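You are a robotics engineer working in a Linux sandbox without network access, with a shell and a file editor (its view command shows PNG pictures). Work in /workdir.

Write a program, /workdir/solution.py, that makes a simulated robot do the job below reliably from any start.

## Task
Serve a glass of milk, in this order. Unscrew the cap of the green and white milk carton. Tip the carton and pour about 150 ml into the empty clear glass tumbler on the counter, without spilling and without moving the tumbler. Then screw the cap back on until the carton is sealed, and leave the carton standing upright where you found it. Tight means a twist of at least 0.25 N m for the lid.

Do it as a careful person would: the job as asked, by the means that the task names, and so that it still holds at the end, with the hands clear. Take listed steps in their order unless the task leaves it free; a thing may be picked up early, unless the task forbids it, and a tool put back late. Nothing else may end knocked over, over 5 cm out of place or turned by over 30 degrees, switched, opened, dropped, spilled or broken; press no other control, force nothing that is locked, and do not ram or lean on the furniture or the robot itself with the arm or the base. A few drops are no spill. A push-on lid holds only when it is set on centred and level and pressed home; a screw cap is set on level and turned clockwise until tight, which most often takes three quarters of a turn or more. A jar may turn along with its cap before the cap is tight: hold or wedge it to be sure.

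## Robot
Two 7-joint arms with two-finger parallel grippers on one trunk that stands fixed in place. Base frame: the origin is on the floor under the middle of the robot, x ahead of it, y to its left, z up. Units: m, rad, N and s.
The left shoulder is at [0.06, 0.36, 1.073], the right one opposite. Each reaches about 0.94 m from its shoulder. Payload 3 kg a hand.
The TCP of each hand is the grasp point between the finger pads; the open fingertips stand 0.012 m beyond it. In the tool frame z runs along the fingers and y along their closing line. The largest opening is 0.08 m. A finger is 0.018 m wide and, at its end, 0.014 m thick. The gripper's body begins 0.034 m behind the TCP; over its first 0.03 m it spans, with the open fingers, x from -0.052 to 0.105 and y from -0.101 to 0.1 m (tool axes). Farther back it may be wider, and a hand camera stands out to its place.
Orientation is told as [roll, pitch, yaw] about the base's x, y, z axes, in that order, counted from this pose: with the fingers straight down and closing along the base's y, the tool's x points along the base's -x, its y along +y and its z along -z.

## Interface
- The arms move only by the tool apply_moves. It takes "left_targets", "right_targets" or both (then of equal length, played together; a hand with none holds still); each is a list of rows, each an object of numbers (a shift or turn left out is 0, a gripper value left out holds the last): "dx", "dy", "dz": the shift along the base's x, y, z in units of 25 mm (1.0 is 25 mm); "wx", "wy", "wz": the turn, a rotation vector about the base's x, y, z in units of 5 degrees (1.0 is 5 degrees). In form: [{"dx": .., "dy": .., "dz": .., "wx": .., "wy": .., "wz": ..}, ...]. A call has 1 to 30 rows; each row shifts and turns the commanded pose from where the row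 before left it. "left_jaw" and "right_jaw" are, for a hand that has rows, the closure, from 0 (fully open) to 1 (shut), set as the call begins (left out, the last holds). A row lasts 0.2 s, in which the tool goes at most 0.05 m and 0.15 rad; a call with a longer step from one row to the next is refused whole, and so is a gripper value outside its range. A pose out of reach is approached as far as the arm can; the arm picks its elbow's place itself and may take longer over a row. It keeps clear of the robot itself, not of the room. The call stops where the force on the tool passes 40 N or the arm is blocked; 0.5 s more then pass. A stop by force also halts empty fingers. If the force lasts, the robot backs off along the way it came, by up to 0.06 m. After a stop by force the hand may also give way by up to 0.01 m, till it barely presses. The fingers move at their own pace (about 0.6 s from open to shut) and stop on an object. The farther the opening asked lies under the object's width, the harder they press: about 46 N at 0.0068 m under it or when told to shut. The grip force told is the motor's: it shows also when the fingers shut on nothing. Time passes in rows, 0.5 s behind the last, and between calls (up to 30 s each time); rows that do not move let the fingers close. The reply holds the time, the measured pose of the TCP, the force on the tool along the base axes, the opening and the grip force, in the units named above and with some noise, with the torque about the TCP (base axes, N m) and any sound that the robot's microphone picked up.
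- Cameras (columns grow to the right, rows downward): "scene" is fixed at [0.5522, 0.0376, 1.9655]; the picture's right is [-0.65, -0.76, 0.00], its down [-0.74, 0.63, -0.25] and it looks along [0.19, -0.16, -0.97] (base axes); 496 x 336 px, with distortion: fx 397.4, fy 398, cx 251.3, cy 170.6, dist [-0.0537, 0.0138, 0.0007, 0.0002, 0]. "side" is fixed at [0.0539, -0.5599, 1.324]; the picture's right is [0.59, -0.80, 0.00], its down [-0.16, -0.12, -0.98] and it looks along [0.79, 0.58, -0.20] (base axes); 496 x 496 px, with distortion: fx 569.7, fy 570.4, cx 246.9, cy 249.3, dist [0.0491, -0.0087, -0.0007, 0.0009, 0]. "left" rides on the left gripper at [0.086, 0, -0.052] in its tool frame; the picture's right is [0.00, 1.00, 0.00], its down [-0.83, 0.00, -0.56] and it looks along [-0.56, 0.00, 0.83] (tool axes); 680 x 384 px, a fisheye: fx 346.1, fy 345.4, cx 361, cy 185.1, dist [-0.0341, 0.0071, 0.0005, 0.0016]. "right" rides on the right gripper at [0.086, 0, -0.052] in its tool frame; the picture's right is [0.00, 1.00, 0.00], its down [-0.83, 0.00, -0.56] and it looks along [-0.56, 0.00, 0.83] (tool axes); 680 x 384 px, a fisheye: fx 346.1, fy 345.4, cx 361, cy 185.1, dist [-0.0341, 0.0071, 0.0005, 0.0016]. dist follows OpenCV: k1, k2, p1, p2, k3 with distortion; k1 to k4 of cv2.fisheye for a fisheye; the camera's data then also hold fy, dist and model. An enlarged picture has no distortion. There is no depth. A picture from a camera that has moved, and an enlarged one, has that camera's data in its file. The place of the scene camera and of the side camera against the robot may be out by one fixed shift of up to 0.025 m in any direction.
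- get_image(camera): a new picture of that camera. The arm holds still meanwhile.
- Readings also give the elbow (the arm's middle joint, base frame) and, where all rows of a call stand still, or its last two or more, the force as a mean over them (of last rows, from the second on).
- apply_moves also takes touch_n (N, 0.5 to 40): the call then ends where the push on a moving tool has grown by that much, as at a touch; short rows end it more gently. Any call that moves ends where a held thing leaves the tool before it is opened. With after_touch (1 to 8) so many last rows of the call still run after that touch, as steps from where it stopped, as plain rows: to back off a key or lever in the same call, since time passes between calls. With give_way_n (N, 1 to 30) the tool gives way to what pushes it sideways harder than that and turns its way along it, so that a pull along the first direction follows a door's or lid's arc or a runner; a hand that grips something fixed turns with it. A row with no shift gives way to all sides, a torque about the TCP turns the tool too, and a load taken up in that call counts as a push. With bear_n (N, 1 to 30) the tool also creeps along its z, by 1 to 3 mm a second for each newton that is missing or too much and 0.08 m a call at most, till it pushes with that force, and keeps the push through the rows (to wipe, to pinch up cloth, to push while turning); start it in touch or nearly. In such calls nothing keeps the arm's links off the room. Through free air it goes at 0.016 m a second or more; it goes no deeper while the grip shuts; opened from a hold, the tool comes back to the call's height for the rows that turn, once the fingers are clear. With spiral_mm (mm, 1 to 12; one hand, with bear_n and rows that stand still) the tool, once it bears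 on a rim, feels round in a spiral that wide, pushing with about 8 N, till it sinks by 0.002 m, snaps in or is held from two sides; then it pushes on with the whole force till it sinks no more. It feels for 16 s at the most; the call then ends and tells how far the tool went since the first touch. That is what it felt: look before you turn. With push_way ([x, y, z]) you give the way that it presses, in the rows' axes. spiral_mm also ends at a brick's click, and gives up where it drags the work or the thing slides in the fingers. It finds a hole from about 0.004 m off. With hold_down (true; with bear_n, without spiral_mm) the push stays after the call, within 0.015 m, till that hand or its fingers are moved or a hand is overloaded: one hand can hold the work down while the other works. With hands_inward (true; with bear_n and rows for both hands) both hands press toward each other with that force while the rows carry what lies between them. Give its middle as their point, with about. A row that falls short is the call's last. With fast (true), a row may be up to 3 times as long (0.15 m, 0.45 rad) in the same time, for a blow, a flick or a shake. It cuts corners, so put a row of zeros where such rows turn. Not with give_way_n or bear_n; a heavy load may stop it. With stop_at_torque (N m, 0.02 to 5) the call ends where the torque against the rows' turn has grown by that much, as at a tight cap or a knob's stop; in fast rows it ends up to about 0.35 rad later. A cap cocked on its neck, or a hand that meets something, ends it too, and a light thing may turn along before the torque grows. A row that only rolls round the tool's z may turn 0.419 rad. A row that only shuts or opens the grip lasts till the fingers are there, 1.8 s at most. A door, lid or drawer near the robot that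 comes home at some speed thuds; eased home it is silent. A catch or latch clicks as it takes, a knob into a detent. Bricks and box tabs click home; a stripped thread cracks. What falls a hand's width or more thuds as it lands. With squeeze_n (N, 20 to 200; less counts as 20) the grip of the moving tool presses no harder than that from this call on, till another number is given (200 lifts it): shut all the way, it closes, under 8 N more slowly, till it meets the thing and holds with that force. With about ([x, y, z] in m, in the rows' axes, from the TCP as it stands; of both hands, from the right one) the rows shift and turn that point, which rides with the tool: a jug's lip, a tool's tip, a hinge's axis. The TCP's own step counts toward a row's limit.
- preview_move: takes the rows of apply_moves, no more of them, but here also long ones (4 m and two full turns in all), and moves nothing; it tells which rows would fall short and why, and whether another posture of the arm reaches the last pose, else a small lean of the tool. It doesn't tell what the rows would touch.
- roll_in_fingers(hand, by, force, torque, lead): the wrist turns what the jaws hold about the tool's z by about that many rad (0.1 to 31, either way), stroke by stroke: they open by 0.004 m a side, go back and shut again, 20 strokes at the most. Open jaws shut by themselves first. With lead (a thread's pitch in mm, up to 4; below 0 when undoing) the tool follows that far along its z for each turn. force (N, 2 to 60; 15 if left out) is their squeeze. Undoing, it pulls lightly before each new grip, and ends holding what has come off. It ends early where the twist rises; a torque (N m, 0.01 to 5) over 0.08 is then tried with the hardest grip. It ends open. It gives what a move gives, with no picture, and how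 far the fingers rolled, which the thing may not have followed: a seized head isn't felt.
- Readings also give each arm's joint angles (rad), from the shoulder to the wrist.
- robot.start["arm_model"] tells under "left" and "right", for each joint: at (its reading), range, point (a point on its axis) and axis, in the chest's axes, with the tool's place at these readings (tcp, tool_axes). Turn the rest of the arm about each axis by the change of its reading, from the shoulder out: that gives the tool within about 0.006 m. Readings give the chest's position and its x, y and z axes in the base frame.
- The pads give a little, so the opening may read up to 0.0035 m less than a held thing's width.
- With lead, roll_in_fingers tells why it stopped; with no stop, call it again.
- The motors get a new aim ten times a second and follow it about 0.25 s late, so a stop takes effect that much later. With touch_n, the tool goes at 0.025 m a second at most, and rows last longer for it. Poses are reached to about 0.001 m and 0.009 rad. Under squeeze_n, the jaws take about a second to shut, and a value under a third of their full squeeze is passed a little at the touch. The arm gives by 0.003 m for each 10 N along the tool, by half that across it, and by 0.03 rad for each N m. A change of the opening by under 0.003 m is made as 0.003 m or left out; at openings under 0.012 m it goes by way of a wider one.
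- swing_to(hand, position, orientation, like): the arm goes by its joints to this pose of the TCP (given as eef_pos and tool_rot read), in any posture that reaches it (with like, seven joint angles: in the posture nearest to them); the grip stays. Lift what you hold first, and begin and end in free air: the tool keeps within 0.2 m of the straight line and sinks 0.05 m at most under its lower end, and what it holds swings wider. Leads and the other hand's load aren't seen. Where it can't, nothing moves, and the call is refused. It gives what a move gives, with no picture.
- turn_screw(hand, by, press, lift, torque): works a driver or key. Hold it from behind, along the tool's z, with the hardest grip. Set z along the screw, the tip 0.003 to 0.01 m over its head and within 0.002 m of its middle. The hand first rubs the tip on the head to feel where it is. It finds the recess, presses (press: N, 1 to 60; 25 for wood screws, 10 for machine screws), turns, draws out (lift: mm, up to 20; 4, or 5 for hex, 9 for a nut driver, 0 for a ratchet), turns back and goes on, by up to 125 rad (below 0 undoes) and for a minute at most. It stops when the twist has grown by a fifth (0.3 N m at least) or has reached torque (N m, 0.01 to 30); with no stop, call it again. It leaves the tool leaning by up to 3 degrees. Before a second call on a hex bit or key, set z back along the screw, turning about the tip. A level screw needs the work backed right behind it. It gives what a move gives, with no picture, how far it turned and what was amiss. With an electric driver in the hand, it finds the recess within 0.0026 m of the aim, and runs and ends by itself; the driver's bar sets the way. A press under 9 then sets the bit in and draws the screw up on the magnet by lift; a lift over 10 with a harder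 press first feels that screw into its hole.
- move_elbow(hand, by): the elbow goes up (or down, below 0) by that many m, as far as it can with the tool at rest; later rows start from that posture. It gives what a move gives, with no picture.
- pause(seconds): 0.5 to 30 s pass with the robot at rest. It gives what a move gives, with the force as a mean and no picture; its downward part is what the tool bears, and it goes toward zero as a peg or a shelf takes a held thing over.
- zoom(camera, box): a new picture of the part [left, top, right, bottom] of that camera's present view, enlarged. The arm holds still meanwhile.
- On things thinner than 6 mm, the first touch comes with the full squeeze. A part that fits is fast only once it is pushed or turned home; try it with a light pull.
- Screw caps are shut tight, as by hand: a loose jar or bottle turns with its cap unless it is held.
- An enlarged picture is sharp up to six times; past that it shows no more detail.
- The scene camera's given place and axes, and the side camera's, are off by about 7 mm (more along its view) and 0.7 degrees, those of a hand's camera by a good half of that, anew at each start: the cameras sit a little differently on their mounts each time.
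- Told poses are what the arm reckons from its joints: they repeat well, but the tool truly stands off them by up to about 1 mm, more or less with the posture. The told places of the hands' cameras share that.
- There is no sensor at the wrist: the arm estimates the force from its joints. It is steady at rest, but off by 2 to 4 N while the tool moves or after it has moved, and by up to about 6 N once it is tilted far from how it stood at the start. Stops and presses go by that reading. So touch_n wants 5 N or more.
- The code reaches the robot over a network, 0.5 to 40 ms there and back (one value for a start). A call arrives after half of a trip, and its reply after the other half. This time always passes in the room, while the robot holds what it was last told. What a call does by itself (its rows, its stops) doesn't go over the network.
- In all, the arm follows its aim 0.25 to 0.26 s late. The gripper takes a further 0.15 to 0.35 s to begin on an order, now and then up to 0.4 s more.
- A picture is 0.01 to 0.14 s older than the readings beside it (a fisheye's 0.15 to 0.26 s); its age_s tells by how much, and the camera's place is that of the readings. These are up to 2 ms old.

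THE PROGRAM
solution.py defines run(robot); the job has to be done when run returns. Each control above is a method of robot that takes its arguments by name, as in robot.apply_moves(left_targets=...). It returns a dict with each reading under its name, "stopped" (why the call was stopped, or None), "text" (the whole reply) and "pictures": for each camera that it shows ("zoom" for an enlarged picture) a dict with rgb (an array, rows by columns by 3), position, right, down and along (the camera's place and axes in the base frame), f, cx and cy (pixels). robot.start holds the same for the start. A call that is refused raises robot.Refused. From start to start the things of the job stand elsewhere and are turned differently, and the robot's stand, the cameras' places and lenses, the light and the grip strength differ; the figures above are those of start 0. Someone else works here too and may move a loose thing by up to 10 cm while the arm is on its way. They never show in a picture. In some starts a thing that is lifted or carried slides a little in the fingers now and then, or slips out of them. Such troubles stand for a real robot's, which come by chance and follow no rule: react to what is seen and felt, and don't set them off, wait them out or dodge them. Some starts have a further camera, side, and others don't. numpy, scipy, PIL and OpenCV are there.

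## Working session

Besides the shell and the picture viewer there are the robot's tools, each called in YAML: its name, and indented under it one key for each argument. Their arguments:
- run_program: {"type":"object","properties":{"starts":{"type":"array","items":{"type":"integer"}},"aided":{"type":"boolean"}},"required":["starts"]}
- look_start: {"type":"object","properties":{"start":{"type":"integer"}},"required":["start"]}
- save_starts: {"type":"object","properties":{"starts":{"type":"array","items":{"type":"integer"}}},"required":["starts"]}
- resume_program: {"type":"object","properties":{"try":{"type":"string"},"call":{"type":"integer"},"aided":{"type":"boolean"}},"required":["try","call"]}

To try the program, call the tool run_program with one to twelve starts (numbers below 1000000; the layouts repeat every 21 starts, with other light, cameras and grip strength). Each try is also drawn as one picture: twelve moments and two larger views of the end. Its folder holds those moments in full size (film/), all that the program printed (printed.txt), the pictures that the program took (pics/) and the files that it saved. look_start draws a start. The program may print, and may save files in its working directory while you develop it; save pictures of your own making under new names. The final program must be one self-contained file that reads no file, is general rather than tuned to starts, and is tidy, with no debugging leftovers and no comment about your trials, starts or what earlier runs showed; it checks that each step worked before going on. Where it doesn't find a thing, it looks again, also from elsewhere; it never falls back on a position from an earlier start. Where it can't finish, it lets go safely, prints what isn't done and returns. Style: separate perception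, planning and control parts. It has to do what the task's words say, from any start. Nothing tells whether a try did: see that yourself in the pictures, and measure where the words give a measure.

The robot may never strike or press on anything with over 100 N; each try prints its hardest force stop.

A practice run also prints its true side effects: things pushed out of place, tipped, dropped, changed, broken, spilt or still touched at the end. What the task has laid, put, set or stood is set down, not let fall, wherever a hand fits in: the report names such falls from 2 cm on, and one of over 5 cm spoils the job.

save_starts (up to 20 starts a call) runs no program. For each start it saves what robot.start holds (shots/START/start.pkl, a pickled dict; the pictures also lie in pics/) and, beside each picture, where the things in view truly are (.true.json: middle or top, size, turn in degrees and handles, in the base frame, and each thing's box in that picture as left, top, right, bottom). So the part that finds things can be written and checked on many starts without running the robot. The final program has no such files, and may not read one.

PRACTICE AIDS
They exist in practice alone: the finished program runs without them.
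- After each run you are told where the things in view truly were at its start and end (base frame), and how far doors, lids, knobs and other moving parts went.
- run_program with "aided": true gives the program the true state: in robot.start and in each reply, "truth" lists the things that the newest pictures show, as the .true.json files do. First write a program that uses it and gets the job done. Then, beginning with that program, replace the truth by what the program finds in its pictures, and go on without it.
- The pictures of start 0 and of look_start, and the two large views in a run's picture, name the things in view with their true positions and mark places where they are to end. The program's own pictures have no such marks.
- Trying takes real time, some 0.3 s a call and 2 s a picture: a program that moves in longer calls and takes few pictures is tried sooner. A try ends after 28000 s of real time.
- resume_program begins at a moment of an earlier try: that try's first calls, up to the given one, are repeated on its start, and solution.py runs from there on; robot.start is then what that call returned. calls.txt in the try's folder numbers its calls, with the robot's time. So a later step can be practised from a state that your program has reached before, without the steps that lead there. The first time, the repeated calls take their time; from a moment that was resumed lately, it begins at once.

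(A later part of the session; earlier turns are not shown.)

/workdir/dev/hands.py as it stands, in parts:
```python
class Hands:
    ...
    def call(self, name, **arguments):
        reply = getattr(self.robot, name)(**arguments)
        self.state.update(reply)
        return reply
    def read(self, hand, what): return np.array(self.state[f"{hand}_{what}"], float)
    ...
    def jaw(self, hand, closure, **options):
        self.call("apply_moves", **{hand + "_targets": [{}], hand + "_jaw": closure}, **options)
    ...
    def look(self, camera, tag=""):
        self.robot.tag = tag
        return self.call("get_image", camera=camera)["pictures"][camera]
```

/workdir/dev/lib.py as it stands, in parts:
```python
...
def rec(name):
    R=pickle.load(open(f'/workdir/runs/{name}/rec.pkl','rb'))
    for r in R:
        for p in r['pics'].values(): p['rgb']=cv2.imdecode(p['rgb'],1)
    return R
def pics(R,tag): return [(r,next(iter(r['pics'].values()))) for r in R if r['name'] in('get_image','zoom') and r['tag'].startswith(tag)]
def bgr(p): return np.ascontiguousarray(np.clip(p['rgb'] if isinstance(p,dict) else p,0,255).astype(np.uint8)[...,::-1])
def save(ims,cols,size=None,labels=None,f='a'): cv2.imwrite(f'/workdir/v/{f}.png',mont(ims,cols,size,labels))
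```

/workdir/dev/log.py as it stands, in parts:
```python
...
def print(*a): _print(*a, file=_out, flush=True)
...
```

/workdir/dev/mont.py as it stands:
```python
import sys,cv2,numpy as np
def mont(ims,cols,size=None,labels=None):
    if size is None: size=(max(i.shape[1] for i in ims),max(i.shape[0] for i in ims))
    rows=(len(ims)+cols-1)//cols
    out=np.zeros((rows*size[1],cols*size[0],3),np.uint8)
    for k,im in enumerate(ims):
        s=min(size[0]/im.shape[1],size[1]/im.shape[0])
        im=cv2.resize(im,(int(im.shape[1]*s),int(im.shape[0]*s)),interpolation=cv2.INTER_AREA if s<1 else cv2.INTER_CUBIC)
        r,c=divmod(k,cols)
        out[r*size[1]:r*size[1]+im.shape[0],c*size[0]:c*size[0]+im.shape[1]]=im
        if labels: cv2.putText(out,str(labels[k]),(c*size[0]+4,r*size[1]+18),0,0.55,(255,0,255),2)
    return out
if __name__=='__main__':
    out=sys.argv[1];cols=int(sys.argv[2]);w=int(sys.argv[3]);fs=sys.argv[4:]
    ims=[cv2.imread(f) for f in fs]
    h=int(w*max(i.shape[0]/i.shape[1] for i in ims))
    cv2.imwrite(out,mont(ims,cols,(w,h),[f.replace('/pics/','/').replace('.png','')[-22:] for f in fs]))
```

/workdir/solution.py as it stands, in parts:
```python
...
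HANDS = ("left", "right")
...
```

```bash
cd /workdir; cut -c1-250 runs/008_start14/log.txt
```

```text
start t=165.0 B [0.5839 0.0628 1.1698] -130.2 [-0.4  0.2 -1.8] [-0.05  0.04  0.  ] 0.026 | A [0.5792 0.0599 1.0601] [-0.3  2.4 -5. ] [-0.09  0.13 -0.19] ([0.584, 0.063, 1.163], -51.0, 1, [0.584, 0.062, 1.035])
down 0 t=165.8 B [0.584  0.0626 1.1688] -130.2 [-0.6 -0.1 -1.8] [-0.03  0.02  0.04] 0.026 | A [0.5792 0.0599 1.0601] [-0.4  2.6 -5.1] [-0.09  0.12 -0.2 ] 
down 1 t=166.5 B [0.5839 0.0626 1.1689] -130.2 [-0.5 -0.1 -1.9] [-0.03  0.02  0.04] 0.026 | A [0.5792 0.0599 1.0601] [-0.5  2.6 -4.8] [-0.1   0.14 -0.2 ] 
down 2 t=167.2 B [0.5843 0.0629 1.1676] -130.2 [-1.1  0.3 -2.3] [-0.12 -0.07  0.04] 0.026 | A [0.5792 0.0599 1.0601] [-0.5  2.5 -4.9] [-0.09  0.13 -0.2 ] 
down 3 t=167.9 B [0.5842 0.0629 1.1677] -130.2 [-1.2  0.3 -2.2] [-0.11 -0.08  0.04] 0.026 | A [0.5792 0.0599 1.0601] [-0.3  2.6 -4.9] [-0.09  0.14 -0.2 ] ([0.584, 0.063, 1.161], -51.0, 0, [0.584, 0.062, 1.035])
down 4 t=168.7 B [0.5844 0.0628 1.1667] -130.2 [-0.9 -0.3 -2.2] [-0.03 -0.06  0.04] 0.026 | A [0.5792 0.0599 1.0601] [-0.4  2.5 -5. ] [-0.1   0.12 -0.19] 
down 5 t=169.4 B [0.5844 0.0628 1.1667] -130.2 [-0.9 -0.4 -2.1] [-0.03 -0.05  0.03] 0.026 | A [0.5792 0.0599 1.0601] [-0.3  2.6 -4.9] [-0.1   0.13 -0.2 ] 
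down 6 t=170.1 B [0.5834 0.0627 1.1657] -130.2 [-0.5  0.2 -1.6] [-0.1  -0.04  0.06] 0.026 | A [0.5792 0.0599 1.0601] [-0.4  2.6 -5. ] [-0.09  0.12 -0.2 ] 
down 7 t=170.8 B [0.5836 0.0628 1.1657] -130.2 [-0.6  0.1 -1.8] [-0.1  -0.03  0.06] 0.026 | A [0.5792 0.0599 1.0601] [-0.4  2.5 -5. ] [-0.08  0.12 -0.19] ([0.584, 0.063, 1.159], -51.0, 0, [0.584, 0.062, 1.035])
down 8 t=171.6 B [0.5842 0.0625 1.1649] -130.2 [-1.5  0.1 -1.5] [-0.13 -0.14  0.03] 0.026 | A [0.5792 0.0599 1.0601] [-0.3  2.5 -5. ] [-0.1   0.13 -0.19] 
down 9 t=172.3 B [0.5841 0.0626 1.1649] -130.2 [-1.4  0.1 -1.8] [-0.13 -0.13  0.02] 0.026 | A [0.5792 0.0599 1.0601] [-0.3  2.5 -5. ] [-0.09  0.13 -0.18] 
down 10 t=173.0 B [0.5841 0.063  1.1637] -130.2 [-0.7  0.1 -2. ] [-0.15 -0.06  0.  ] 0.026 | A [0.5792 0.0599 1.0601] [-0.4  2.8 -5.1] [-0.08  0.11 -0.21] 
down 11 t=173.7 B [0.584  0.063  1.1638] -130.2 [-0.8  0.2 -1.9] [-0.15 -0.06 -0.01] 0.026 | A [0.5792 0.0599 1.0601] [-0.5  2.5 -5. ] [-0.09  0.12 -0.2 ] ([0.584, 0.063, 1.157], -51.0, 0, [0.584, 0.062, 1.035])
down 12 t=174.4 B [0.5841 0.0627 1.1625] -130.2 [-0.9 -0.2 -1.9] [-0.13 -0.07 -0.02] 0.026 | A [0.5792 0.0599 1.0601] [-0.3  2.5 -5.2] [-0.08  0.12 -0.18] 
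down 13 t=175.2 B [0.5842 0.0627 1.1626] -130.2 [-0.9 -0.2 -1.9] [-0.11 -0.08 -0.02] 0.026 | A [0.5792 0.0599 1.0601] [-0.4  2.6 -4.9] [-0.09  0.13 -0.2 ] 
down 14 t=175.9 B [0.5843 0.0628 1.1615] -130.2 [-1.3 -0.1 -1.5] [-0.15 -0.11 -0.01] 0.026 | A [0.5792 0.0599 1.0601] [-0.2  2.3 -5.1] [-0.09  0.12 -0.17] 
down 15 t=176.6 B [0.5843 0.0628 1.1615] -130.2 [-1.3  0.  -1.4] [-0.17 -0.1   0.  ] 0.026 | A [0.5792 0.0599 1.0601] [-0.2  2.5 -4.9] [-0.1   0.14 -0.19] ([0.584, 0.063, 1.155], -51.0, 0, [0.584, 0.062, 1.035])
down 16 t=177.3 B [0.5841 0.062  1.1597] -130.3 [ 0.1  1.2 -3. ] [-0.37 -0.17  0.01] 0.026 | A [0.579  0.0599 1.0604] [-1.8  2.5 -3.9] [-0.01  0.04 -0.44] 
down 17 t=178.0 B [0.5838 0.0621 1.1598] -130.2 [ 1.3  0.5 -3.5] [-0.39 -0.14  0.  ] 0.026 | A [0.5788 0.06   1.0604] [-2.7  3.6 -3.2] [-0.08 -0.04 -0.45] 
down 18 t=178.8 B [0.5841 0.0621 1.1596] -130.2 [ 0.9  1.  -2.8] [-0.39 -0.13  0.  ] 0.026 | A [0.5789 0.0599 1.0602] [-2.2  3.2 -4.1] [-0.06 -0.02 -0.45] 
down 19 t=179.5 B [0.5841 0.062  1.1596] -130.2 [ 0.5  1.1 -2.1] [-0.38 -0.15 -0.01] 0.026 | A [0.5789 0.0599 1.0602] [-2.   3.2 -4.7] [-0.06  0.   -0.45] ([0.584, 0.062, 1.153], -51.0, 0, [0.583, 0.062, 1.035])
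down 20 t=180.2 B [0.5841 0.0625 1.1592] -130.2 [ 0.6 -0.7 -0.5] [-0.35 -0.13 -0.01] 0.026 | A [0.5789 0.0602 1.0597] [-1.8  4.3 -6.2] [-0.09  0.09 -0.47] 
down 21 t=180.9 B [0.5841 0.0625 1.1592] -130.2 [ 0.7 -1.1 -0.3] [-0.35 -0.16 -0.02] 0.026 | A [0.5789 0.0602 1.0598] [-2.   4.5 -6.6] [-0.1   0.08 -0.46] 
down 22 t=181.6 B [0.5843 0.0622 1.1591] -130.2 [ 0.5 -0.9  0.6] [-0.39 -0.19  0.  ] 0.026 | A [0.5789 0.0601 1.0596] [-1.9  4.3 -7.2] [-0.05  0.16 -0.49] 
down 23 t=182.3 B [0.5839 0.0622 1.1588] -130.2 [ 2.  -1.2  1.7] [-0.4  -0.14  0.  ] 0.026 | A [0.5786 0.0601 1.0593] [-2.6  4.5 -8.5] [ 0.01  0.11 -0.31] ([0.584, 0.062, 1.152], -51.0, 1, [0.583, 0.062, 1.034])
down 24 t=183.1 B [0.5839 0.0623 1.1588] -130.2 [ 1.9 -1.8  2. ] [-0.34 -0.14 -0.01] 0.026 | A [0.5785 0.0601 1.0593] [-2.5  4.7 -8.6] [-0.03  0.1  -0.27] 
down 25 t=183.8 B [0.5842 0.0621 1.1588] -130.2 [ 1.3 -1.   2.2] [-0.36 -0.14 -0.02] 0.026 | A [0.5787 0.06   1.0593] [-1.8  3.9 -8.9] [ 0.04  0.15 -0.28] 
pressed t=183.8 B [0.5842 0.0621 1.1588] -130.2 [ 1.3 -1.   2.2] [-0.36 -0.14 -0.02] 0.026 | A [0.5787 0.06   1.0593] [-1.8  3.9 -8.9] [ 0.04  0.15 -0.28] ([0.584, 0.062, 1.152], -51.0, 1, [0.583, 0.062, 1.034])
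[ 0.354  0.41   0.429  1.321 -0.18   1.452 -3.236]
turn 0 0 t=184.7 B [0.5843 0.0623 1.1587] -140.1 [ 2.  -0.9  3.4] [-0.45 -0.11  0.04] 0.026 | A [0.5789 0.0604 1.0594] [-2.2  4.2 -9.7] [ 0.08  0.01 -0.3 ] ([0.584, 0.062, 1.152], -61.0, 1, [0.583, 0.062, 1.034])
turn 0 1 t=185.4 B [0.5837 0.0621 1.1587] -150.0 [ 2.2 -1.3  2.2] [-0.37 -0.08 -0.01] 0.026 | A [0.5787 0.0601 1.0595] [-2.6  4.5 -9.4] [ 0.01 -0.14 -0.29] 
turn 0 2 t=186.1 B [0.5842 0.0622 1.1585] -160.3 [-0.1 -1.3  1.6] [-0.48 -0.16  0.03] 0.026 | A [0.5789 0.0601 1.0594] [-1.2  5.1 -9.4] [ 0.11 -0.04 -0.33] 
turn 0 3 t=186.8 B [0.5843 0.0627 1.1583] -170.2 [ 0.7 -1.8  2.1] [-0.45  0.03  0.03] 0.026 | A [0.579  0.0604 1.0593] [-1.3  5.7 -9.6] [ 0.06 -0.06 -0.32] 
turn 0 4 t=187.6 B [0.584  0.0617 1.1585] -180.0 [ 1.4 -0.9  3.4] [-0.42  0.13 -0.05] 0.026 | A [0.5789 0.0596 1.0597] [ -2.2   4.3 -10. ] [ 0.02  0.03 -0.4 ] ([0.584, 0.062, 1.152], -101.0, 0, [0.584, 0.062, 1.035])
turn 0 5 t=188.3 B [0.5841 0.0625 1.1587] 169.9 [ 0.7 -0.8  2.6] [-0.5  -0.07  0.05] 0.026 | A [0.5793 0.0603 1.0599] [-2.6  4.7 -9.5] [-0.15  0.08 -0.34] 
turn 0 6 t=189.0 B [0.5841 0.0624 1.1584] 160.0 [ 1.8 -0.8  5.1] [-0.42  0.22  0.  ] 0.026 | A [0.5795 0.0602 1.0597] [ -2.1   5.3 -10.3] [-0.09  0.04 -0.35] 
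turn 0 7 t=189.7 B [0.5836 0.0623 1.1584] 149.7 [-2.1 -1.5  3.5] [-0.28  0.02  0.02] 0.026 | A [0.5791 0.0599 1.0598] [-1.6  5.3 -9.8] [-0.09 -0.06 -0.31] 
turn 0 8 t=190.4 B [0.5838 0.0624 1.1583] 140.0 [ 1.  -1.1  3.4] [-0.28  0.31 -0.02] 0.026 | A [0.5793 0.06   1.0598] [ -1.3   4.7 -10.1] [-0.14 -0.06 -0.2 ] ([0.584, 0.062, 1.151], -141.0, 1, [0.584, 0.062, 1.035])
turn 0 9 t=191.2 B [0.5842 0.0626 1.158 ] 130.0 [ 0.7 -0.3  4.4] [-0.32  0.3  -0.01] 0.026 | A [0.5795 0.0601 1.0597] [-1.4  5.  -9.6] [-0.11  0.08 -0.29] 
turn 0 10 t=191.9 B [0.5838 0.0626 1.1579] 120.0 [ 0.2 -0.8  3.9] [-0.19  0.16 -0.02] 0.026 | A [0.5793 0.06   1.0597] [-1.6  4.9 -9.7] [-0.14  0.05 -0.4 ] 
turn 0 11 t=192.6 B [0.5844 0.0626 1.1579] 109.6 [-1.   0.   3.9] [-0.25 -0.04  0.02] 0.026 | A [0.5794 0.0599 1.0598] [-1.   4.1 -9.8] [-0.11  0.14 -0.39] 
turn 0 12 t=193.3 B [0.5841 0.0625 1.1578] 99.9 [ 0.5 -1.9  5.4] [-0.06  0.09 -0.03] 0.026 | A [0.5792 0.0598 1.0598] [-1.   4.3 -9.6] [-0.25  0.17 -0.33] ([0.584, 0.063, 1.151], 178.0, 0, [0.584, 0.062, 1.035])
regrip t=197.5 B [0.5841 0.0624 1.1557] -130.2 [ 0.4 -0.5 -1.5] [-0.01 -0.08  0.01] 0.0261 | A [0.5793 0.0599 1.0606] [-0.6  3.7 -5.4] [-0.26  0.26 -0.18] ([0.584, 0.063, 1.152], 179.0, 1, [0.584, 0.062, 1.036])
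turn 1 0 t=198.2 B [0.5838 0.0623 1.1557] -140.2 [ 1.8 -0.3 -2.3] [-0.12 -0.12 -0.07] 0.0261 | A [0.5789 0.0599 1.0607] [-1.9  3.7 -5.7] [-0.31  0.18 -0.09] ([0.583, 0.063, 1.151], 168.0, 1, [0.583, 0.062, 1.036])
turn 1 1 t=199.0 B [0.5843 0.0624 1.1556] -150.2 [ 1.1 -0.7 -0.2] [ 0.03  0.05 -0.07] 0.0261 | A [0.5793 0.0598 1.0607] [-0.9  3.4 -5.8] [-0.28  0.22 -0.15] 
turn 1 2 t=199.7 B [0.5838 0.0619 1.1556] -160.2 [ 0.4 -0.2 -1.3] [ 0.02 -0.21 -0.06] 0.0261 | A [0.5789 0.0595 1.0608] [-1.3  2.7 -5.1] [-0.18  0.17 -0.1 ] 
turn 1 3 t=200.4 B [0.5842 0.0626 1.1553] -170.2 [ 1.6  0.  -2.1] [-0.03 -0.14 -0.08] 0.0261 | A [0.5791 0.0599 1.0606] [-1.3  3.5 -6.1] [-0.12  0.05 -0.14] 
turn 1 4 t=201.1 B [0.5844 0.0625 1.1548] 179.8 [ 0.5  0.3 -1.3] [-0.14 -0.09 -0.14] 0.0261 | A [0.5794 0.0598 1.0604] [ 0.   3.5 -7.5] [ 0.05  0.   -0.16] ([0.584, 0.062, 1.151], 128.0, 0, [0.584, 0.062, 1.035])
turn 1 5 t=201.9 B [0.584 0.063 1.155] 169.8 [ 2.2 -1.3 -1.7] [-0.1  -0.01 -0.14] 0.0261 | A [0.5791 0.0602 1.0607] [ 0.   3.9 -6.7] [-0.08 -0.01 -0.21] 
turn 1 6 t=202.6 B [0.5846 0.0627 1.1548] 159.6 [ 0.6  1.4 -3.1] [-0.34 -0.26 -0.14] 0.0261 | A [0.5794 0.0599 1.0607] [-0.8  3.7 -6.4] [-0.1   0.16 -0.29] 
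turn 1 7 t=203.3 B [0.5839 0.0623 1.1548] 149.8 [ 0.  -1.  -1.3] [-0.14 -0.25 -0.06] 0.026 | A [0.5789 0.0598 1.0608] [-1.1  3.4 -5.7] [-0.02  0.01 -0.21] 
turn 1 8 t=204.0 B [0.5843 0.0624 1.1546] 140.0 [ 0.8 -1.3 -2.1] [-0.11 -0.02 -0.02] 0.026 | A [0.5792 0.0599 1.0606] [-0.8  4.  -6.2] [-0.04 -0.03 -0.27] ([0.584, 0.062, 1.151], 89.0, 0, [0.584, 0.062, 1.035])
turn 1 9 t=205.0 B [0.5841 0.0622 1.1545] 129.7 [ 1.8  0.8 -0.9] [-0.19 -0.16 -0.02] 0.0261 | A [0.5791 0.0599 1.0607] [-0.9  4.3 -6. ] [-0.02  0.   -0.17] 
turn 1 10 t=205.7 B [0.5841 0.0627 1.1545] 119.7 [ 1.9 -2.4 -1.2] [ 0.04 -0.04 -0.02] 0.0261 | A [0.5791 0.0601 1.0608] [-0.3  4.3 -5.5] [-0.13  0.02 -0.16] 
turn 1 11 t=206.4 B [0.5844 0.0623 1.1544] 110.1 [ 1.6 -2.4 -1.3] [-0.21 -0.06  0.18] 0.026 | A [0.5793 0.0599 1.0608] [-0.5  4.9 -5.3] [-0.26 -0.01 -0.3 ] 
turn 1 12 t=207.1 B [0.584  0.0619 1.1543] 100.5 [ 1.4 -1.2 -1.3] [-0.26  0.06  0.23] 0.026 | A [0.5791 0.0597 1.0607] [-0.5  4.4 -5.1] [-0.06  0.09 -0.5 ] ([0.584, 0.062, 1.15], 49.0, 0, [0.584, 0.062, 1.036])
regrip t=211.5 B [0.5843 0.0626 1.1541] -130.1 [ 0.6 -0.5 -2.3] [-0.06 -0.09  0.03] 0.0261 | A [0.5793 0.0599 1.0605] [-1.1  3.9 -4.8] [-0.21  0.09 -0.48] ([0.584, 0.062, 1.15], 50.0, 0, [0.584, 0.062, 1.036])
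turn 2 0 t=212.2 B [0.5842 0.0627 1.1539] -139.5 [ 0.1 -1.6 -2.4] [ 0.04 -0.17  0.35] 0.0261 | A [0.5792 0.06   1.0604] [-1.5  3.8 -5.4] [-0.19  0.1  -0.75] ([0.584, 0.063, 1.15], 40.0, 1, [0.584, 0.061, 1.036])
turn 2 1 t=213.0 B [0.5836 0.0618 1.1538] -149.2 [ 1.4 -1.6 -1.3] [ 0.01 -0.03  0.61] 0.0262 | A [0.5791 0.0596 1.0607] [-2.2  3.7 -5. ] [-0.3  -0.01 -0.91] 
tight t=213.0 B [0.5836 0.0618 1.1538] -149.2 [ 1.4 -1.6 -1.3] [ 0.01 -0.03  0.61] 0.0262 | A [0.5791 0.0596 1.0607] [-2.2  3.7 -5. ] [-0.3  -0.01 -0.91] ([0.584, 0.062, 1.15], 36.0, 0, [0.583, 0.061, 1.036])
```

```bash
cd /workdir && cat > dev/x1.py <<'E'
def run(robot):
    H = Hands(robot); T = robot.truth
    B = "right" if abs(H.read("right", "tool_rot")[1]) < 0.5 else "left"; A = HANDS[B == "left"]
    def say(tag, look=False):
        if look: H.look(B)
        print(f"{tag} t={H.state['clock']} B", H.read(B, "eef_pos"), round(np.degrees(H.read(B, "tool_rot")[2]),1), H.read(B, "contact_force"), H.read(B, "moment"), H.read(B,"width"), "| A", H.read(A, "eef_pos"), H.read(A, "contact_force"), H.read(A, "moment"), (T["lid"]["centre"], T["lid"]["yaw"], T["lid"]["tilt"], T["milk carton"]["centre"], T["milk carton"]["tilt"]) if look else "")
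    def move(d, wz=0.0, n=2, **o): return H.call("apply_moves", **{B + "_targets": [dict(dx=d[0]/0.025/n, dy=d[1]/0.025/n, dz=d[2]/0.025/n, wz=wz/5/n)] * n}, **o)
    H.call("pause", seconds=0.5); say("start", True); home = H.read(B, "eef_pos")
    print(robot.start.get("arm_model", {}).get(B, {}).get("range"))
    for off in ((0.0, 0.0), (0.002, 0.0), (-0.002, 0.003), (0.0, -0.005)):
        print("=== offset", off)
        move(home + [*off, 0] - H.read(B, "eef_pos")); say("above", True)
        move([0, 0, -0.013], n=13, touch_n=5); say("touch", True)
        r = H.call("apply_moves", **{B + "_targets": [{}] * 3}, bear_n=6, spiral_mm=6); say("spiral", True)
        move([0, 0, -0.0004], wz=-45, n=6, stop_at_torque=0.25); say("turned", True)
        move([0, 0, 0.005], n=5); say("pulled", True)
        move([0, 0, -0.002], n=2)
        move([0, 0, 0.001], wz=45, n=4); say("undone", True)
        move([0, 0, 0.001], wz=30, n=4); say("undone more", True)
        move([0, 0, 0.004], n=4, touch_n=8); say("lift", True)
        move([0, 0, home[2] - H.read(B, "eef_pos")[2]], n=4, touch_n=8); say("lift", True)
        move([0, 0, 0], wz=-30, n=2)
E
cat src/[a-c]_*.py dev/hands.py dev/x1.py dev/log.py > solution.py
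cd dev; cat > t8.py <<'E'
from lib import *
ims=[];L=[]
for s in (9,5):
    R=rec(f'007_start{s}')
    for r,p in pics(R,'held'): ims.append(bgr(p)); L.append(f"{s} {r['rep']['clock']}")
save(ims,3,(510,288),L)
E
python3 t8.py
```

```text
Traceback (most recent call last):
  File "/workdir/dev/t8.py", line 5, in <module>
    for r,p in pics(R,'held'): ims.append(bgr(p)); L.append(f"{s} {r['rep']['clock']}")
                                                                   ~~~~~~~~^^^^^^^^^
KeyError: 'clock'
```

resume_program:
  try: "007_start14"
  call: 80
  aided: true

```text
start 14: the program ran to its end; ended at 282 s after 82 calls; force stops 1, the hardest at 40 N; side effects: milk carton is still touched; milk carton/cap is still touched; picture: runs/009_start14/film.png
truly, at the start (base frame, m): milk carton middle [0.91, 0.067, 1.016], turned -59.0 degrees; tumbler middle [0.873, -0.103, 0.946], turned 155.0 degrees; lid middle [0.91, 0.067, 1.131], turned -59.0 degrees
truly, at the end (base frame, m): milk carton middle [0.584, 0.061, 1.032], turned -59.0 degrees; tumbler middle [0.873, -0.103, 0.946], turned 155.0 degrees; lid middle [0.579, 0.06, 1.163], turned -51.0 degrees
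#end
```

View /workdir/v/a.png

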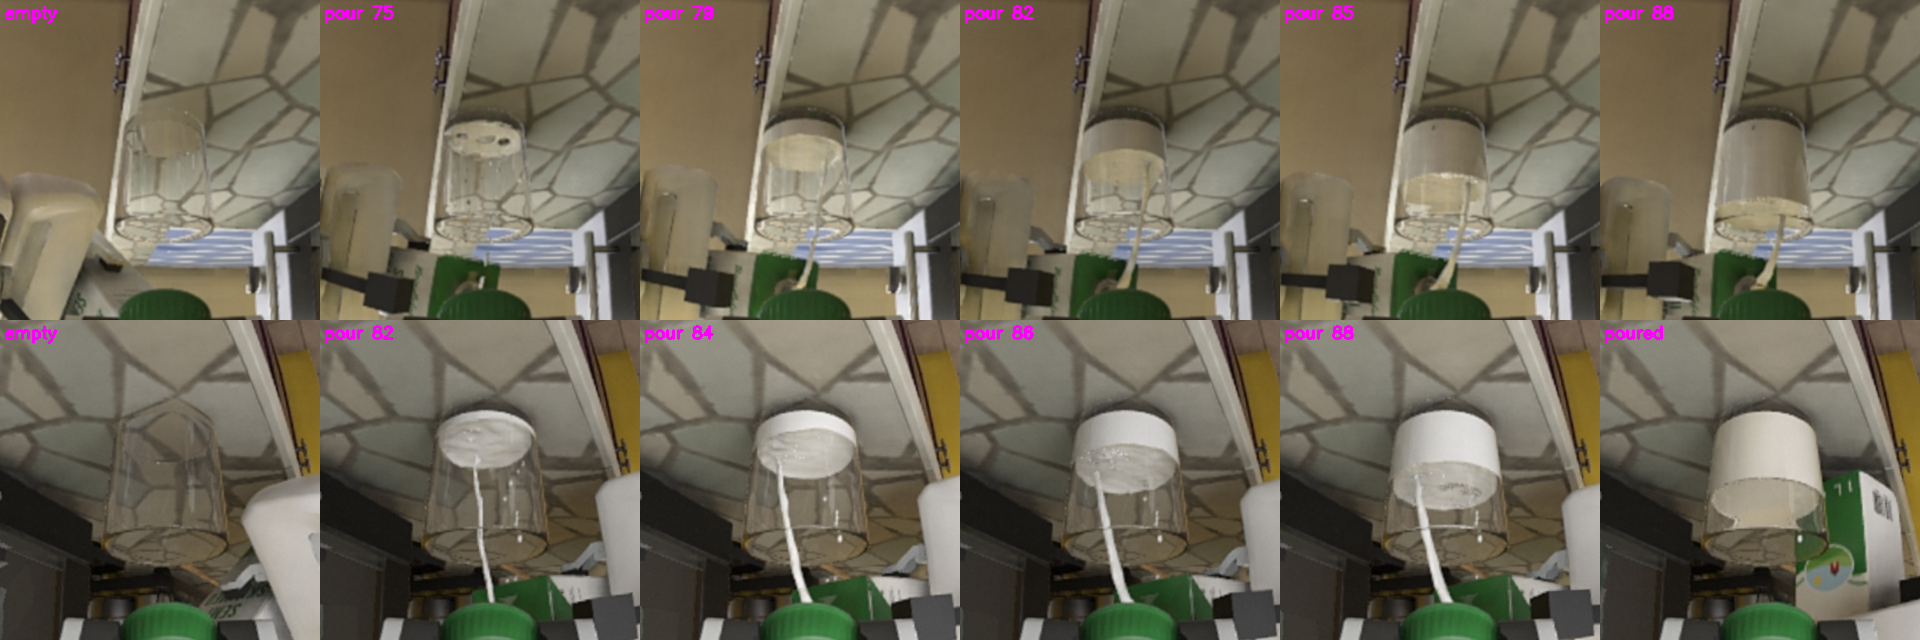

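```bash
cd /workdir && cut -c1-240 runs/009_start14/log.txt | grep -v "stops so far"; cd dev; sed -i "s/r\['rep'\]\['clock'\]/r['n']/" t8.py; python3 t8.py
```

```text
start t=165.0 B [0.5839 0.0626 1.1697] -130.2 [-0.4  0.2 -1.8] [-0.05  0.04  0.  ] 0.026 | A [0.5792 0.0597 1.0599] [-0.3  2.4 -5. ] [-0.09  0.13 -0.19] ([0.584, 0.063, 1.163], -51.0, 1, [0.584, 0.062, 1.035], 1)
[[-2.86234, 2.86234], [-1.72788, 1.72788], [-2.86234, 2.86234], [0.10472, 3.03687], [-2.86234, 2.86234], [-0.57596, 3.12414], [-3.64774, 2.07694]]
=== offset (0.0, 0.0)
above t=166.0 B [0.5839 0.0626 1.1697] -130.2 [-0.3  0.3 -1.9] [-0.06  0.05  0.  ] 0.026 | A [0.5792 0.0597 1.0599] [-0.5  2.7 -4.8] [-0.1   0.14 -0.2 ] ([0.584, 0.063, 1.163], -51.0, 0, [0.584, 0.062, 1.035], 1)
touch t=169.1 B [0.5843 0.0621 1.1589] -130.2 [0.5 1.1 1.9] [-0.47  0.04 -0.05] 0.026 | A [0.5791 0.0601 1.0595] [-0.6  3.5 -9.4] [ 0.01  0.15 -0.15] ([0.584, 0.062, 1.152], -51.0, 0, [0.584, 0.062, 1.034], 0)
#7 apply_moves text: the right tool went since the first touch: [0.002, -0.0022, -0.0006]
spiral t=185.9 B [0.5866 0.0599 1.1584] -130.3 [0.2 6.3 5.2] [-0.08 -0.24  0.  ] 0.026 | A [0.5781 0.0571 1.0593] [ -2.3  -3.3 -11.2] [ 0.41  0.07 -0.32] ([0.586, 0.06, 1.152], -52.0, 2, [0.582, 0.059, 1.034], 2)
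turned t=187.7 B [0.5866 0.0595 1.158 ] -175.0 [1.6 4.8 3.6] [-0.43 -0.15 -0.06] 0.026 | A [0.5785 0.058  1.0594] [ -2.7  -2.9 -11.3] [ 0.71  0.2  -0.23] ([0.586, 0.06, 1.151], -97.0, 2, [0.582, 0.06, 1.034], 2)
pulled t=189.3 B [0.5867 0.0589 1.1599] -175.0 [ 0.7  5.8 -1.7] [-0.28 -0.19 -0.06] 0.026 | A [0.5787 0.0573 1.0611] [-2.  -3.1 -6. ] [ 0.61  0.36 -0.32] ([0.586, 0.059, 1.153], -97.0, 2, [0.583, 0.06, 1.036], 2)
undone t=191.5 B [0.5865 0.0596 1.1595] -130.1 [-0.6  4.7  1. ] [-0.03 -0.07 -0.11] 0.026 | A [0.5788 0.0577 1.0605] [-1.8 -2.6 -8.3] [ 0.36  0.32 -0.35] ([0.586, 0.06, 1.153], -52.0, 2, [0.583, 0.059, 1.035], 2)
undone more t=192.9 B [0.586  0.0596 1.1602] -100.3 [-0.5  7.2  0.2] [-0.13 -0.06 -0.02] 0.026 | A [0.5787 0.0576 1.0611] [-0.8 -2.  -6.5] [ 0.11  0.09 -0.31] ([0.586, 0.06, 1.153], -22.0, 2, [0.583, 0.059, 1.036], 1)
lift t=194.3 B [0.5864 0.0599 1.1622] -100.4 [-1.1  5.9 -2.7] [-0.02 -0.04  0.03] 0.026 | A [0.5791 0.0576 1.0615] [-0.6 -1.7 -4. ] [ 0.2   0.11 -0.3 ] ([0.586, 0.06, 1.156], -22.0, 2, [0.583, 0.06, 1.036], 1)
lift t=195.7 B [0.5868 0.0574 1.17  ] -100.5 [-1.4 -0.2 -0.4] [ 0.01 -0.14  0.05] 0.026 | A [0.5795 0.06   1.0606] [-1.   2.8 -4.6] [-0.1   0.15 -0.33] ([0.586, 0.058, 1.163], -22.0, 2, [0.584, 0.062, 1.035], 2)
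=== offset (0.002, 0.0)
above t=197.6 B [0.5853 0.0628 1.1703] -130.1 [-0.5 -0.5 -1.5] [ 0.03 -0.09 -0.06] 0.026 | A [0.5794 0.0599 1.0605] [-0.8  2.9 -4.2] [-0.22  0.05 -0.35] ([0.585, 0.063, 1.164], -52.0, 2, [0.583, 0.061, 1.035], 2)
#25 t=200.6 apply_moves STOP: stopped in row 12 (right hand): the force on the tool changed by as much as was asked; the commanded pose now lies on the row's line, as far along as the tool got
touch t=200.6 B [0.5858 0.063  1.1625] -130.1 [ 0.1  0.8 -2.3] [-0.05 -0.03 -0.04] 0.026 | A [0.5795 0.0598 1.0589] [-1.   2.9 -5.3] [-0.1   0.07 -0.26] ([0.586, 0.063, 1.156], -52.0, 2, [0.583, 0.061, 1.034], 2)
#27 t=207.6 apply_moves STOP: stopped in row 3 (left hand): the force on the tool passed its limit at 40 N (the readings are from after the stop); the commanded pose is now the measured one
#27 apply_moves text: the right tool went since the first touch: [0.0035, 0.0005, -0.0023]
spiral t=207.6 B [0.5884 0.0632 1.1591] -130.7 [-1.  -0.2 -4.5] [-0.12 -0.03 -0.05] 0.026 | A [0.5804 0.0591 1.0601] [ 0.   3.7 -3.1] [-0.2   0.21 -0.35] ([0.588, 0.063, 1.152], -52.0, 2, [0.584, 0.061, 1.035], 2)
turned t=209.4 B [0.5883 0.0626 1.1583] -175.8 [ 0.1 -2.2 -4.3] [-0.34 -0.11 -0.01] 0.026 | A [0.5802 0.0596 1.0599] [-1.4  4.9 -2.1] [ 0.14  0.21 -0.33] ([0.588, 0.063, 1.151], -97.0, 2, [0.584, 0.062, 1.035], 2)
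pulled t=210.9 B [0.5884 0.0631 1.1604] -175.6 [ -1.5  -2.2 -13.7] [-0.36 -0.04  0.02] 0.026 | A [0.5809 0.0598 1.0619] [-0.2  5.7  5.5] [ 0.19 -0.16 -0.41] ([0.588, 0.063, 1.154], -97.0, 2, [0.585, 0.062, 1.037], 2)
undone t=213.2 B [0.5885 0.0631 1.1599] -130.8 [ -1.   -2.4 -10.1] [-0.07 -0.04 -0.04] 0.026 | A [0.5805 0.0591 1.0611] [-0.2  3.5  4. ] [-0.12 -0.06 -0.19] ([0.588, 0.063, 1.153], -53.0, 2, [0.585, 0.061, 1.036], 2)
undone more t=214.6 B [0.5885 0.0634 1.1632] -100.9 [ 0.   0.5 -2.5] [-0.04  0.02  0.06] 0.026 | A [0.5803 0.0595 1.059 ] [ 0.3  1.8 -4.8] [-0.11 -0.03 -0.27] ([0.588, 0.064, 1.157], -23.0, 2, [0.584, 0.061, 1.034], 2)
lift t=216.0 B [0.5885 0.0633 1.1678] -100.9 [-0.5 -0.5 -2.4] [ 0.06 -0.06  0.  ] 0.026 | A [0.5804 0.0595 1.059 ] [ 0.2  1.7 -4.8] [-0.12 -0.04 -0.27] ([0.588, 0.064, 1.161], -23.0, 2, [0.584, 0.061, 1.034], 2)
lift t=217.3 B [0.5889 0.0634 1.1697] -100.9 [-0.8 -0.4 -2.8] [ 0.06 -0.12  0.  ] 0.026 | A [0.5804 0.0595 1.059 ] [ 0.2  1.7 -4.9] [-0.11 -0.05 -0.28] ([0.588, 0.064, 1.163], -23.0, 2, [0.584, 0.061, 1.034], 2)
=== offset (-0.002, 0.003)
above t=219.2 B [0.5817 0.0659 1.1698] -130.3 [-0.9 -1.3 -3.1] [ 0.08 -0.11  0.  ] 0.026 | A [0.5804 0.0595 1.059 ] [ 0.5  1.9 -4.8] [-0.06 -0.05 -0.3 ] ([0.581, 0.066, 1.163], -52.0, 2, [0.584, 0.061, 1.034], 2)
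#45 t=222.0 apply_moves STOP: stopped in row 11 (right hand): the force on the tool changed by as much as was asked; the commanded pose now lies on the row's line, as far along as the tool got
touch t=222.0 B [0.5819 0.0665 1.1618] -130.3 [-0.7  1.5 -1.3] [-0.25 -0.1   0.09] 0.026 | A [0.5805 0.0597 1.0582] [ 0.1  2.1 -5.2] [-0.21  0.2  -0.15] ([0.582, 0.067, 1.155], -52.0, 2, [0.584, 0.061, 1.033], 2)
#47 apply_moves text: the right tool went since the first touch: [-0.0014, 0.0057, 0.0004]
spiral t=239.1 B [0.58   0.0721 1.161 ] -130.9 [-4.6 -1.7  4.3] [-0.07 -0.17 -0.14] 0.026 | A [0.5816 0.0601 1.0575] [  2.5   3.5 -11.7] [-0.23  0.55 -0.31] ([0.58, 0.072, 1.154], -53.0, 2, [0.585, 0.062, 1.032], 4)
turned t=241.3 B [0.5816 0.0718 1.1608] -175.6 [2.5 0.2 5.7] [-0.31 -0.13  0.02] 0.026 | A [0.5795 0.0591 1.0573] [ -3.4   3.  -12. ] [-0.23 -0.14 -0.15] ([0.581, 0.072, 1.154], -97.0, 2, [0.584, 0.061, 1.032], 3)
pulled t=242.8 B [0.5811 0.0724 1.1623] -175.6 [ 0.7  0.8 -1.6] [-0.18 -0.01 -0.04] 0.026 | A [0.5805 0.0595 1.0584] [-0.8  2.1 -5.5] [-0.23  0.23 -0.27] ([0.581, 0.073, 1.156], -98.0, 2, [0.584, 0.061, 1.033], 3)
undone t=245.1 B [0.5813 0.072  1.162 ] -130.8 [-0.1  0.9 -1.6] [-0.2  -0.03 -0.02] 0.026 | A [0.5804 0.0592 1.0583] [-0.1  2.3 -5.8] [-0.27  0.27 -0.27] ([0.581, 0.072, 1.155], -53.0, 2, [0.584, 0.061, 1.033], 3)
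undone more t=246.4 B [0.5811 0.0716 1.1616] -100.8 [-0.4  0.4 -1.8] [-0.17 -0.05 -0.12] 0.026 | A [0.5803 0.0593 1.0583] [-0.7  2.4 -5.3] [-0.26  0.19 -0.26] ([0.581, 0.072, 1.155], -23.0, 2, [0.584, 0.061, 1.033], 3)
lift t=247.8 B [0.581  0.072  1.1661] -100.9 [-0.4  1.4 -3.4] [-0.25 -0.11 -0.07] 0.026 | A [0.5804 0.0593 1.0583] [-0.5  2.3 -4.7] [-0.26  0.19 -0.25] ([0.581, 0.072, 1.159], -23.0, 2, [0.584, 0.061, 1.033], 3)
lift t=249.1 B [0.5812 0.0724 1.1695] -100.9 [ 0.2  0.6 -2.4] [-0.18 -0.01 -0.09] 0.026 | A [0.5803 0.0593 1.0583] [-0.5  2.3 -4.6] [-0.26  0.2  -0.25] ([0.581, 0.073, 1.163], -23.0, 2, [0.584, 0.061, 1.033], 3)
=== offset (0.0, -0.005)
above t=251.0 B [0.5843 0.0574 1.1705] -130.8 [-1.4  1.2 -2.1] [-0.2  -0.14 -0.05] 0.026 | A [0.5804 0.0594 1.0583] [-0.5  2.1 -4.9] [-0.27  0.26 -0.22] ([0.584, 0.057, 1.163], -53.0, 2, [0.584, 0.061, 1.033], 3)
#65 t=254.1 apply_moves STOP: stopped in row 13 (right hand): the force on the tool changed by as much as was asked; the commanded pose now lies on the row's line, as far along as the tool got
touch t=254.1 B [0.5846 0.0573 1.1608] -130.8 [-1.   0.  -1.4] [ 0.03 -0.04 -0.05] 0.026 | A [0.5805 0.0595 1.0574] [-0.7  2.5 -6.2] [-0.15  0.13 -0.19] ([0.584, 0.057, 1.154], -53.0, 2, [0.584, 0.061, 1.032], 3)
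#67 apply_moves text: the right tool went since the first touch: [-0.0045, 0.0021, 0.0001]
spiral t=271.2 B [0.5796 0.059  1.1596] -129.8 [-0.2 -2.4  4.2] [-0.01 -0.07 -0.03] 0.026 | A [0.5807 0.0601 1.0561] [ -1.2   4.1 -11.6] [-0.4   0.26 -0.17] ([0.579, 0.059, 1.153], -52.0, 2, [0.584, 0.061, 1.031], 4)
turned t=273.0 B [0.5789 0.0607 1.1595] -174.8 [2.4 1.  5. ] [ 0.   -0.01  0.08] 0.026 | A [0.5796 0.0584 1.056 ] [ -2.3   0.8 -11.9] [ 0.04  0.13 -0.16] ([0.579, 0.061, 1.153], -97.0, 1, [0.583, 0.06, 1.031], 3)
pulled t=274.5 B [0.5789 0.0603 1.161 ] -174.8 [ 0.3  1.3 -1.8] [-0.09  0.06  0.05] 0.026 | A [0.5804 0.0592 1.0572] [-0.9  1.1 -6.7] [-0.12  0.08 -0.19] ([0.579, 0.06, 1.154], -97.0, 2, [0.584, 0.061, 1.032], 3)
undone t=276.8 B [0.579  0.059  1.1606] -130.1 [-1.4 -1.3  0.8] [ 0.04 -0.07 -0.01] 0.026 | A [0.5806 0.0596 1.057 ] [ 0.1  3.1 -8. ] [-0.15  0.27 -0.26] ([0.579, 0.059, 1.154], -52.0, 2, [0.584, 0.061, 1.032], 3)
undone more t=278.1 B [0.5788 0.0597 1.1609] -100.0 [-1.5  0.8 -1.1] [-0.07 -0.19 -0.15] 0.026 | A [0.5801 0.0592 1.057 ] [-1.1  2.2 -5.4] [-0.2   0.22 -0.32] ([0.578, 0.06, 1.154], -22.0, 1, [0.584, 0.061, 1.032], 3)
lift t=279.5 B [0.5783 0.0592 1.1647] -100.1 [-2.  -0.2 -1.6] [-0.01 -0.23 -0.17] 0.026 | A [0.5803 0.0593 1.057 ] [-0.8  2.2 -5. ] [-0.24  0.22 -0.31] ([0.578, 0.059, 1.158], -22.0, 1, [0.584, 0.061, 1.032], 3)
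lift t=280.8 B [0.579  0.0597 1.1692] -100.1 [-0.7  0.6 -2.8] [-0.03 -0.15 -0.13] 0.026 | A [0.5803 0.0593 1.057 ] [-0.7  2.3 -4.7] [-0.25  0.23 -0.31] ([0.579, 0.06, 1.162], -22.0, 1, [0.584, 0.061, 1.032], 3)
```

View /workdir/v/a.png

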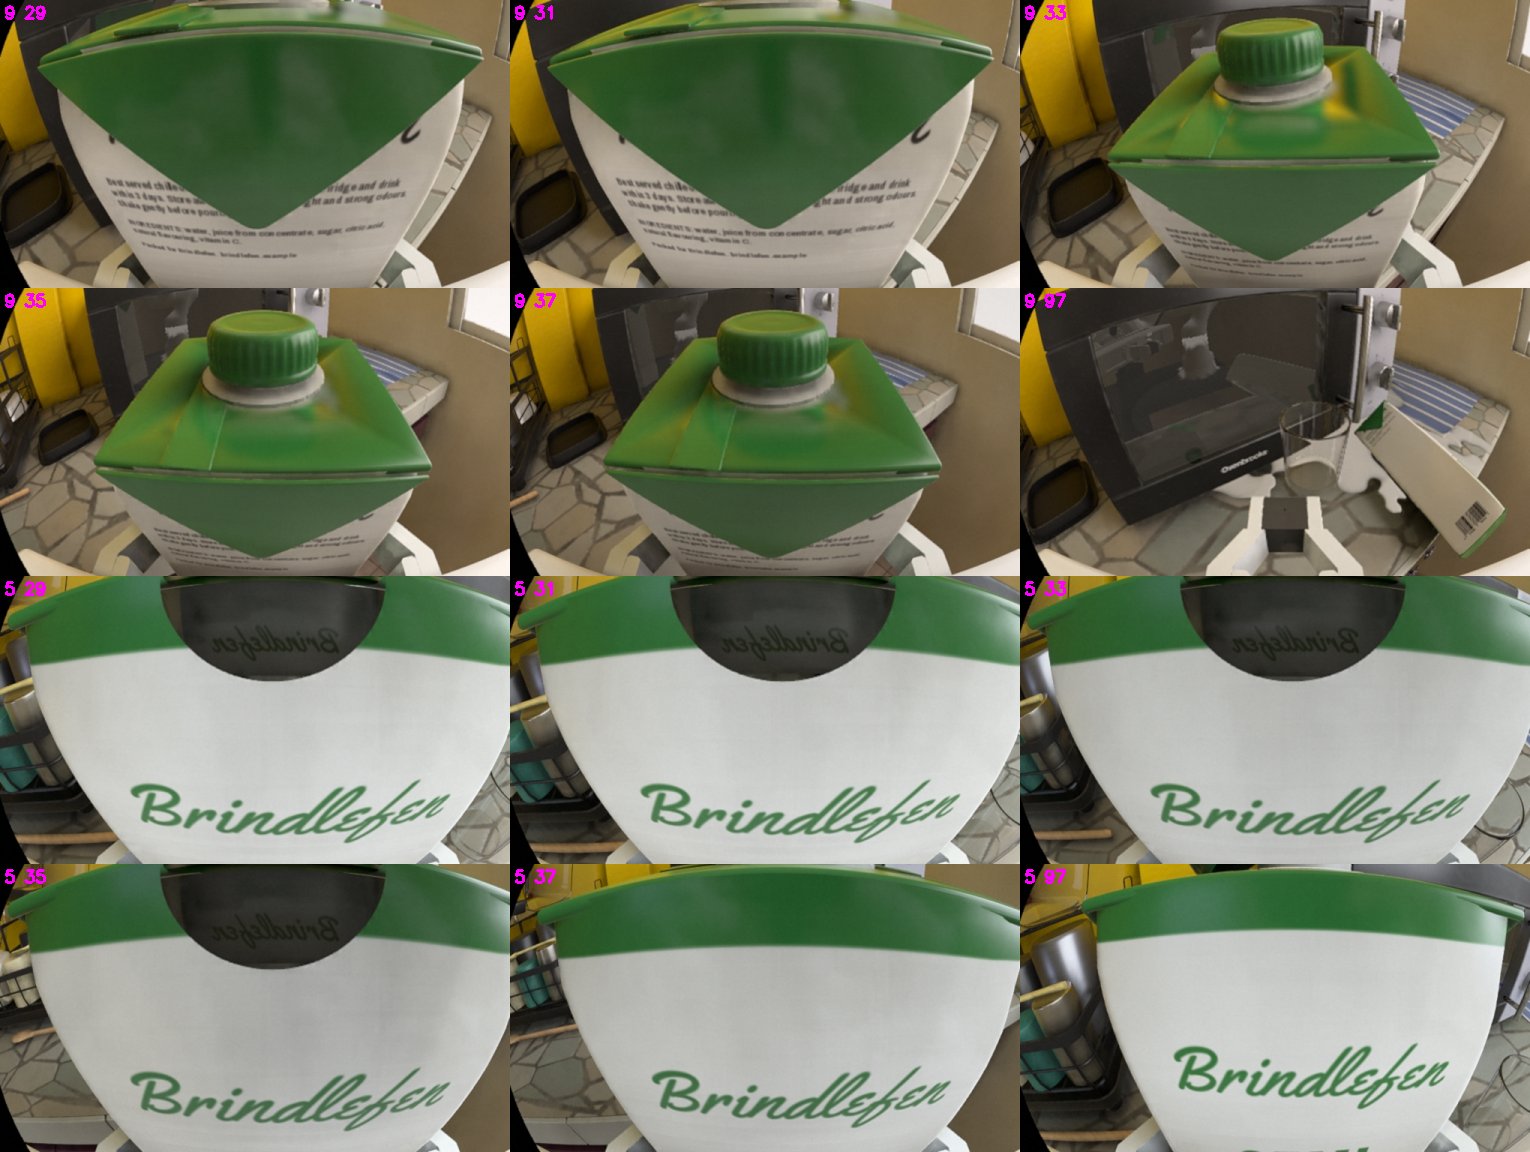

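```bash
cd /workdir && cat > dev/x1.py <<'E'
def run(robot):
    H = Hands(robot); T = robot.truth
    B = "right" if abs(H.read("right", "tool_rot")[1]) < 0.5 else "left"; A = HANDS[B == "left"]
    def say(tag, look=False):
        if look: H.look(B)
        print(f"{tag} t={H.state['clock']} B", H.read(B, "eef_pos"), round(np.degrees(H.read(B, "tool_rot")[2]),1), H.read(B, "contact_force"), H.read(B, "moment"), H.read(B,"width"), "| A", H.read(A, "contact_force"), H.read(A, "moment"), (T["lid"]["centre"], T["lid"]["yaw"], T["lid"]["tilt"], T["milk carton"]["centre"]) if look else "")
    def step(**row): return H.call("apply_moves", **{B + "_targets": [row]})
    H.call("pause", seconds=0.5); say("start", True)
    for stroke in range(4):
        for k in range(13 if stroke < 2 else 26):
            d = 2.0 if stroke < 2 else 1.0
            r = step(wz=-d, dz=-0.003 / 72 * d / 0.025); say(f"turn {stroke} {k}", k % 4 == 0)
            if "crack" in r["text"]: say("cracked", True); return
        H.jaw(B, 0.55); H.call("apply_moves", **{B + "_targets": [dict(wz=26/8)] * 8}); H.jaw(B, 1.0); say("regrip", True)
        if stroke == 2: break
E
cat src/[a-c]_*.py dev/hands.py dev/x1.py dev/log.py > solution.py
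```

```text
(no output)
```

resume_program:
  try: "007_start14"
  call: 82
  aided: true

```text
start 14: the program ran to its end; ended at 220 s after 81 calls; force stops 1, the hardest at 40 N; side effects: milk carton is still touched; milk carton/cap is still touched; picture: runs/010_start14/film.png
truly, at the start (base frame, m): milk carton middle [0.91, 0.067, 1.016], turned -59.0 degrees; tumbler middle [0.873, -0.103, 0.946], turned 155.0 degrees; lid middle [0.91, 0.067, 1.131], turned -59.0 degrees
truly, at the end (base frame, m): milk carton middle [0.584, 0.062, 1.035], turned -59.0 degrees; tumbler middle [0.873, -0.103, 0.946], turned 155.0 degrees; lid middle [0.584, 0.063, 1.15], turned -77.0 degrees
#end
```

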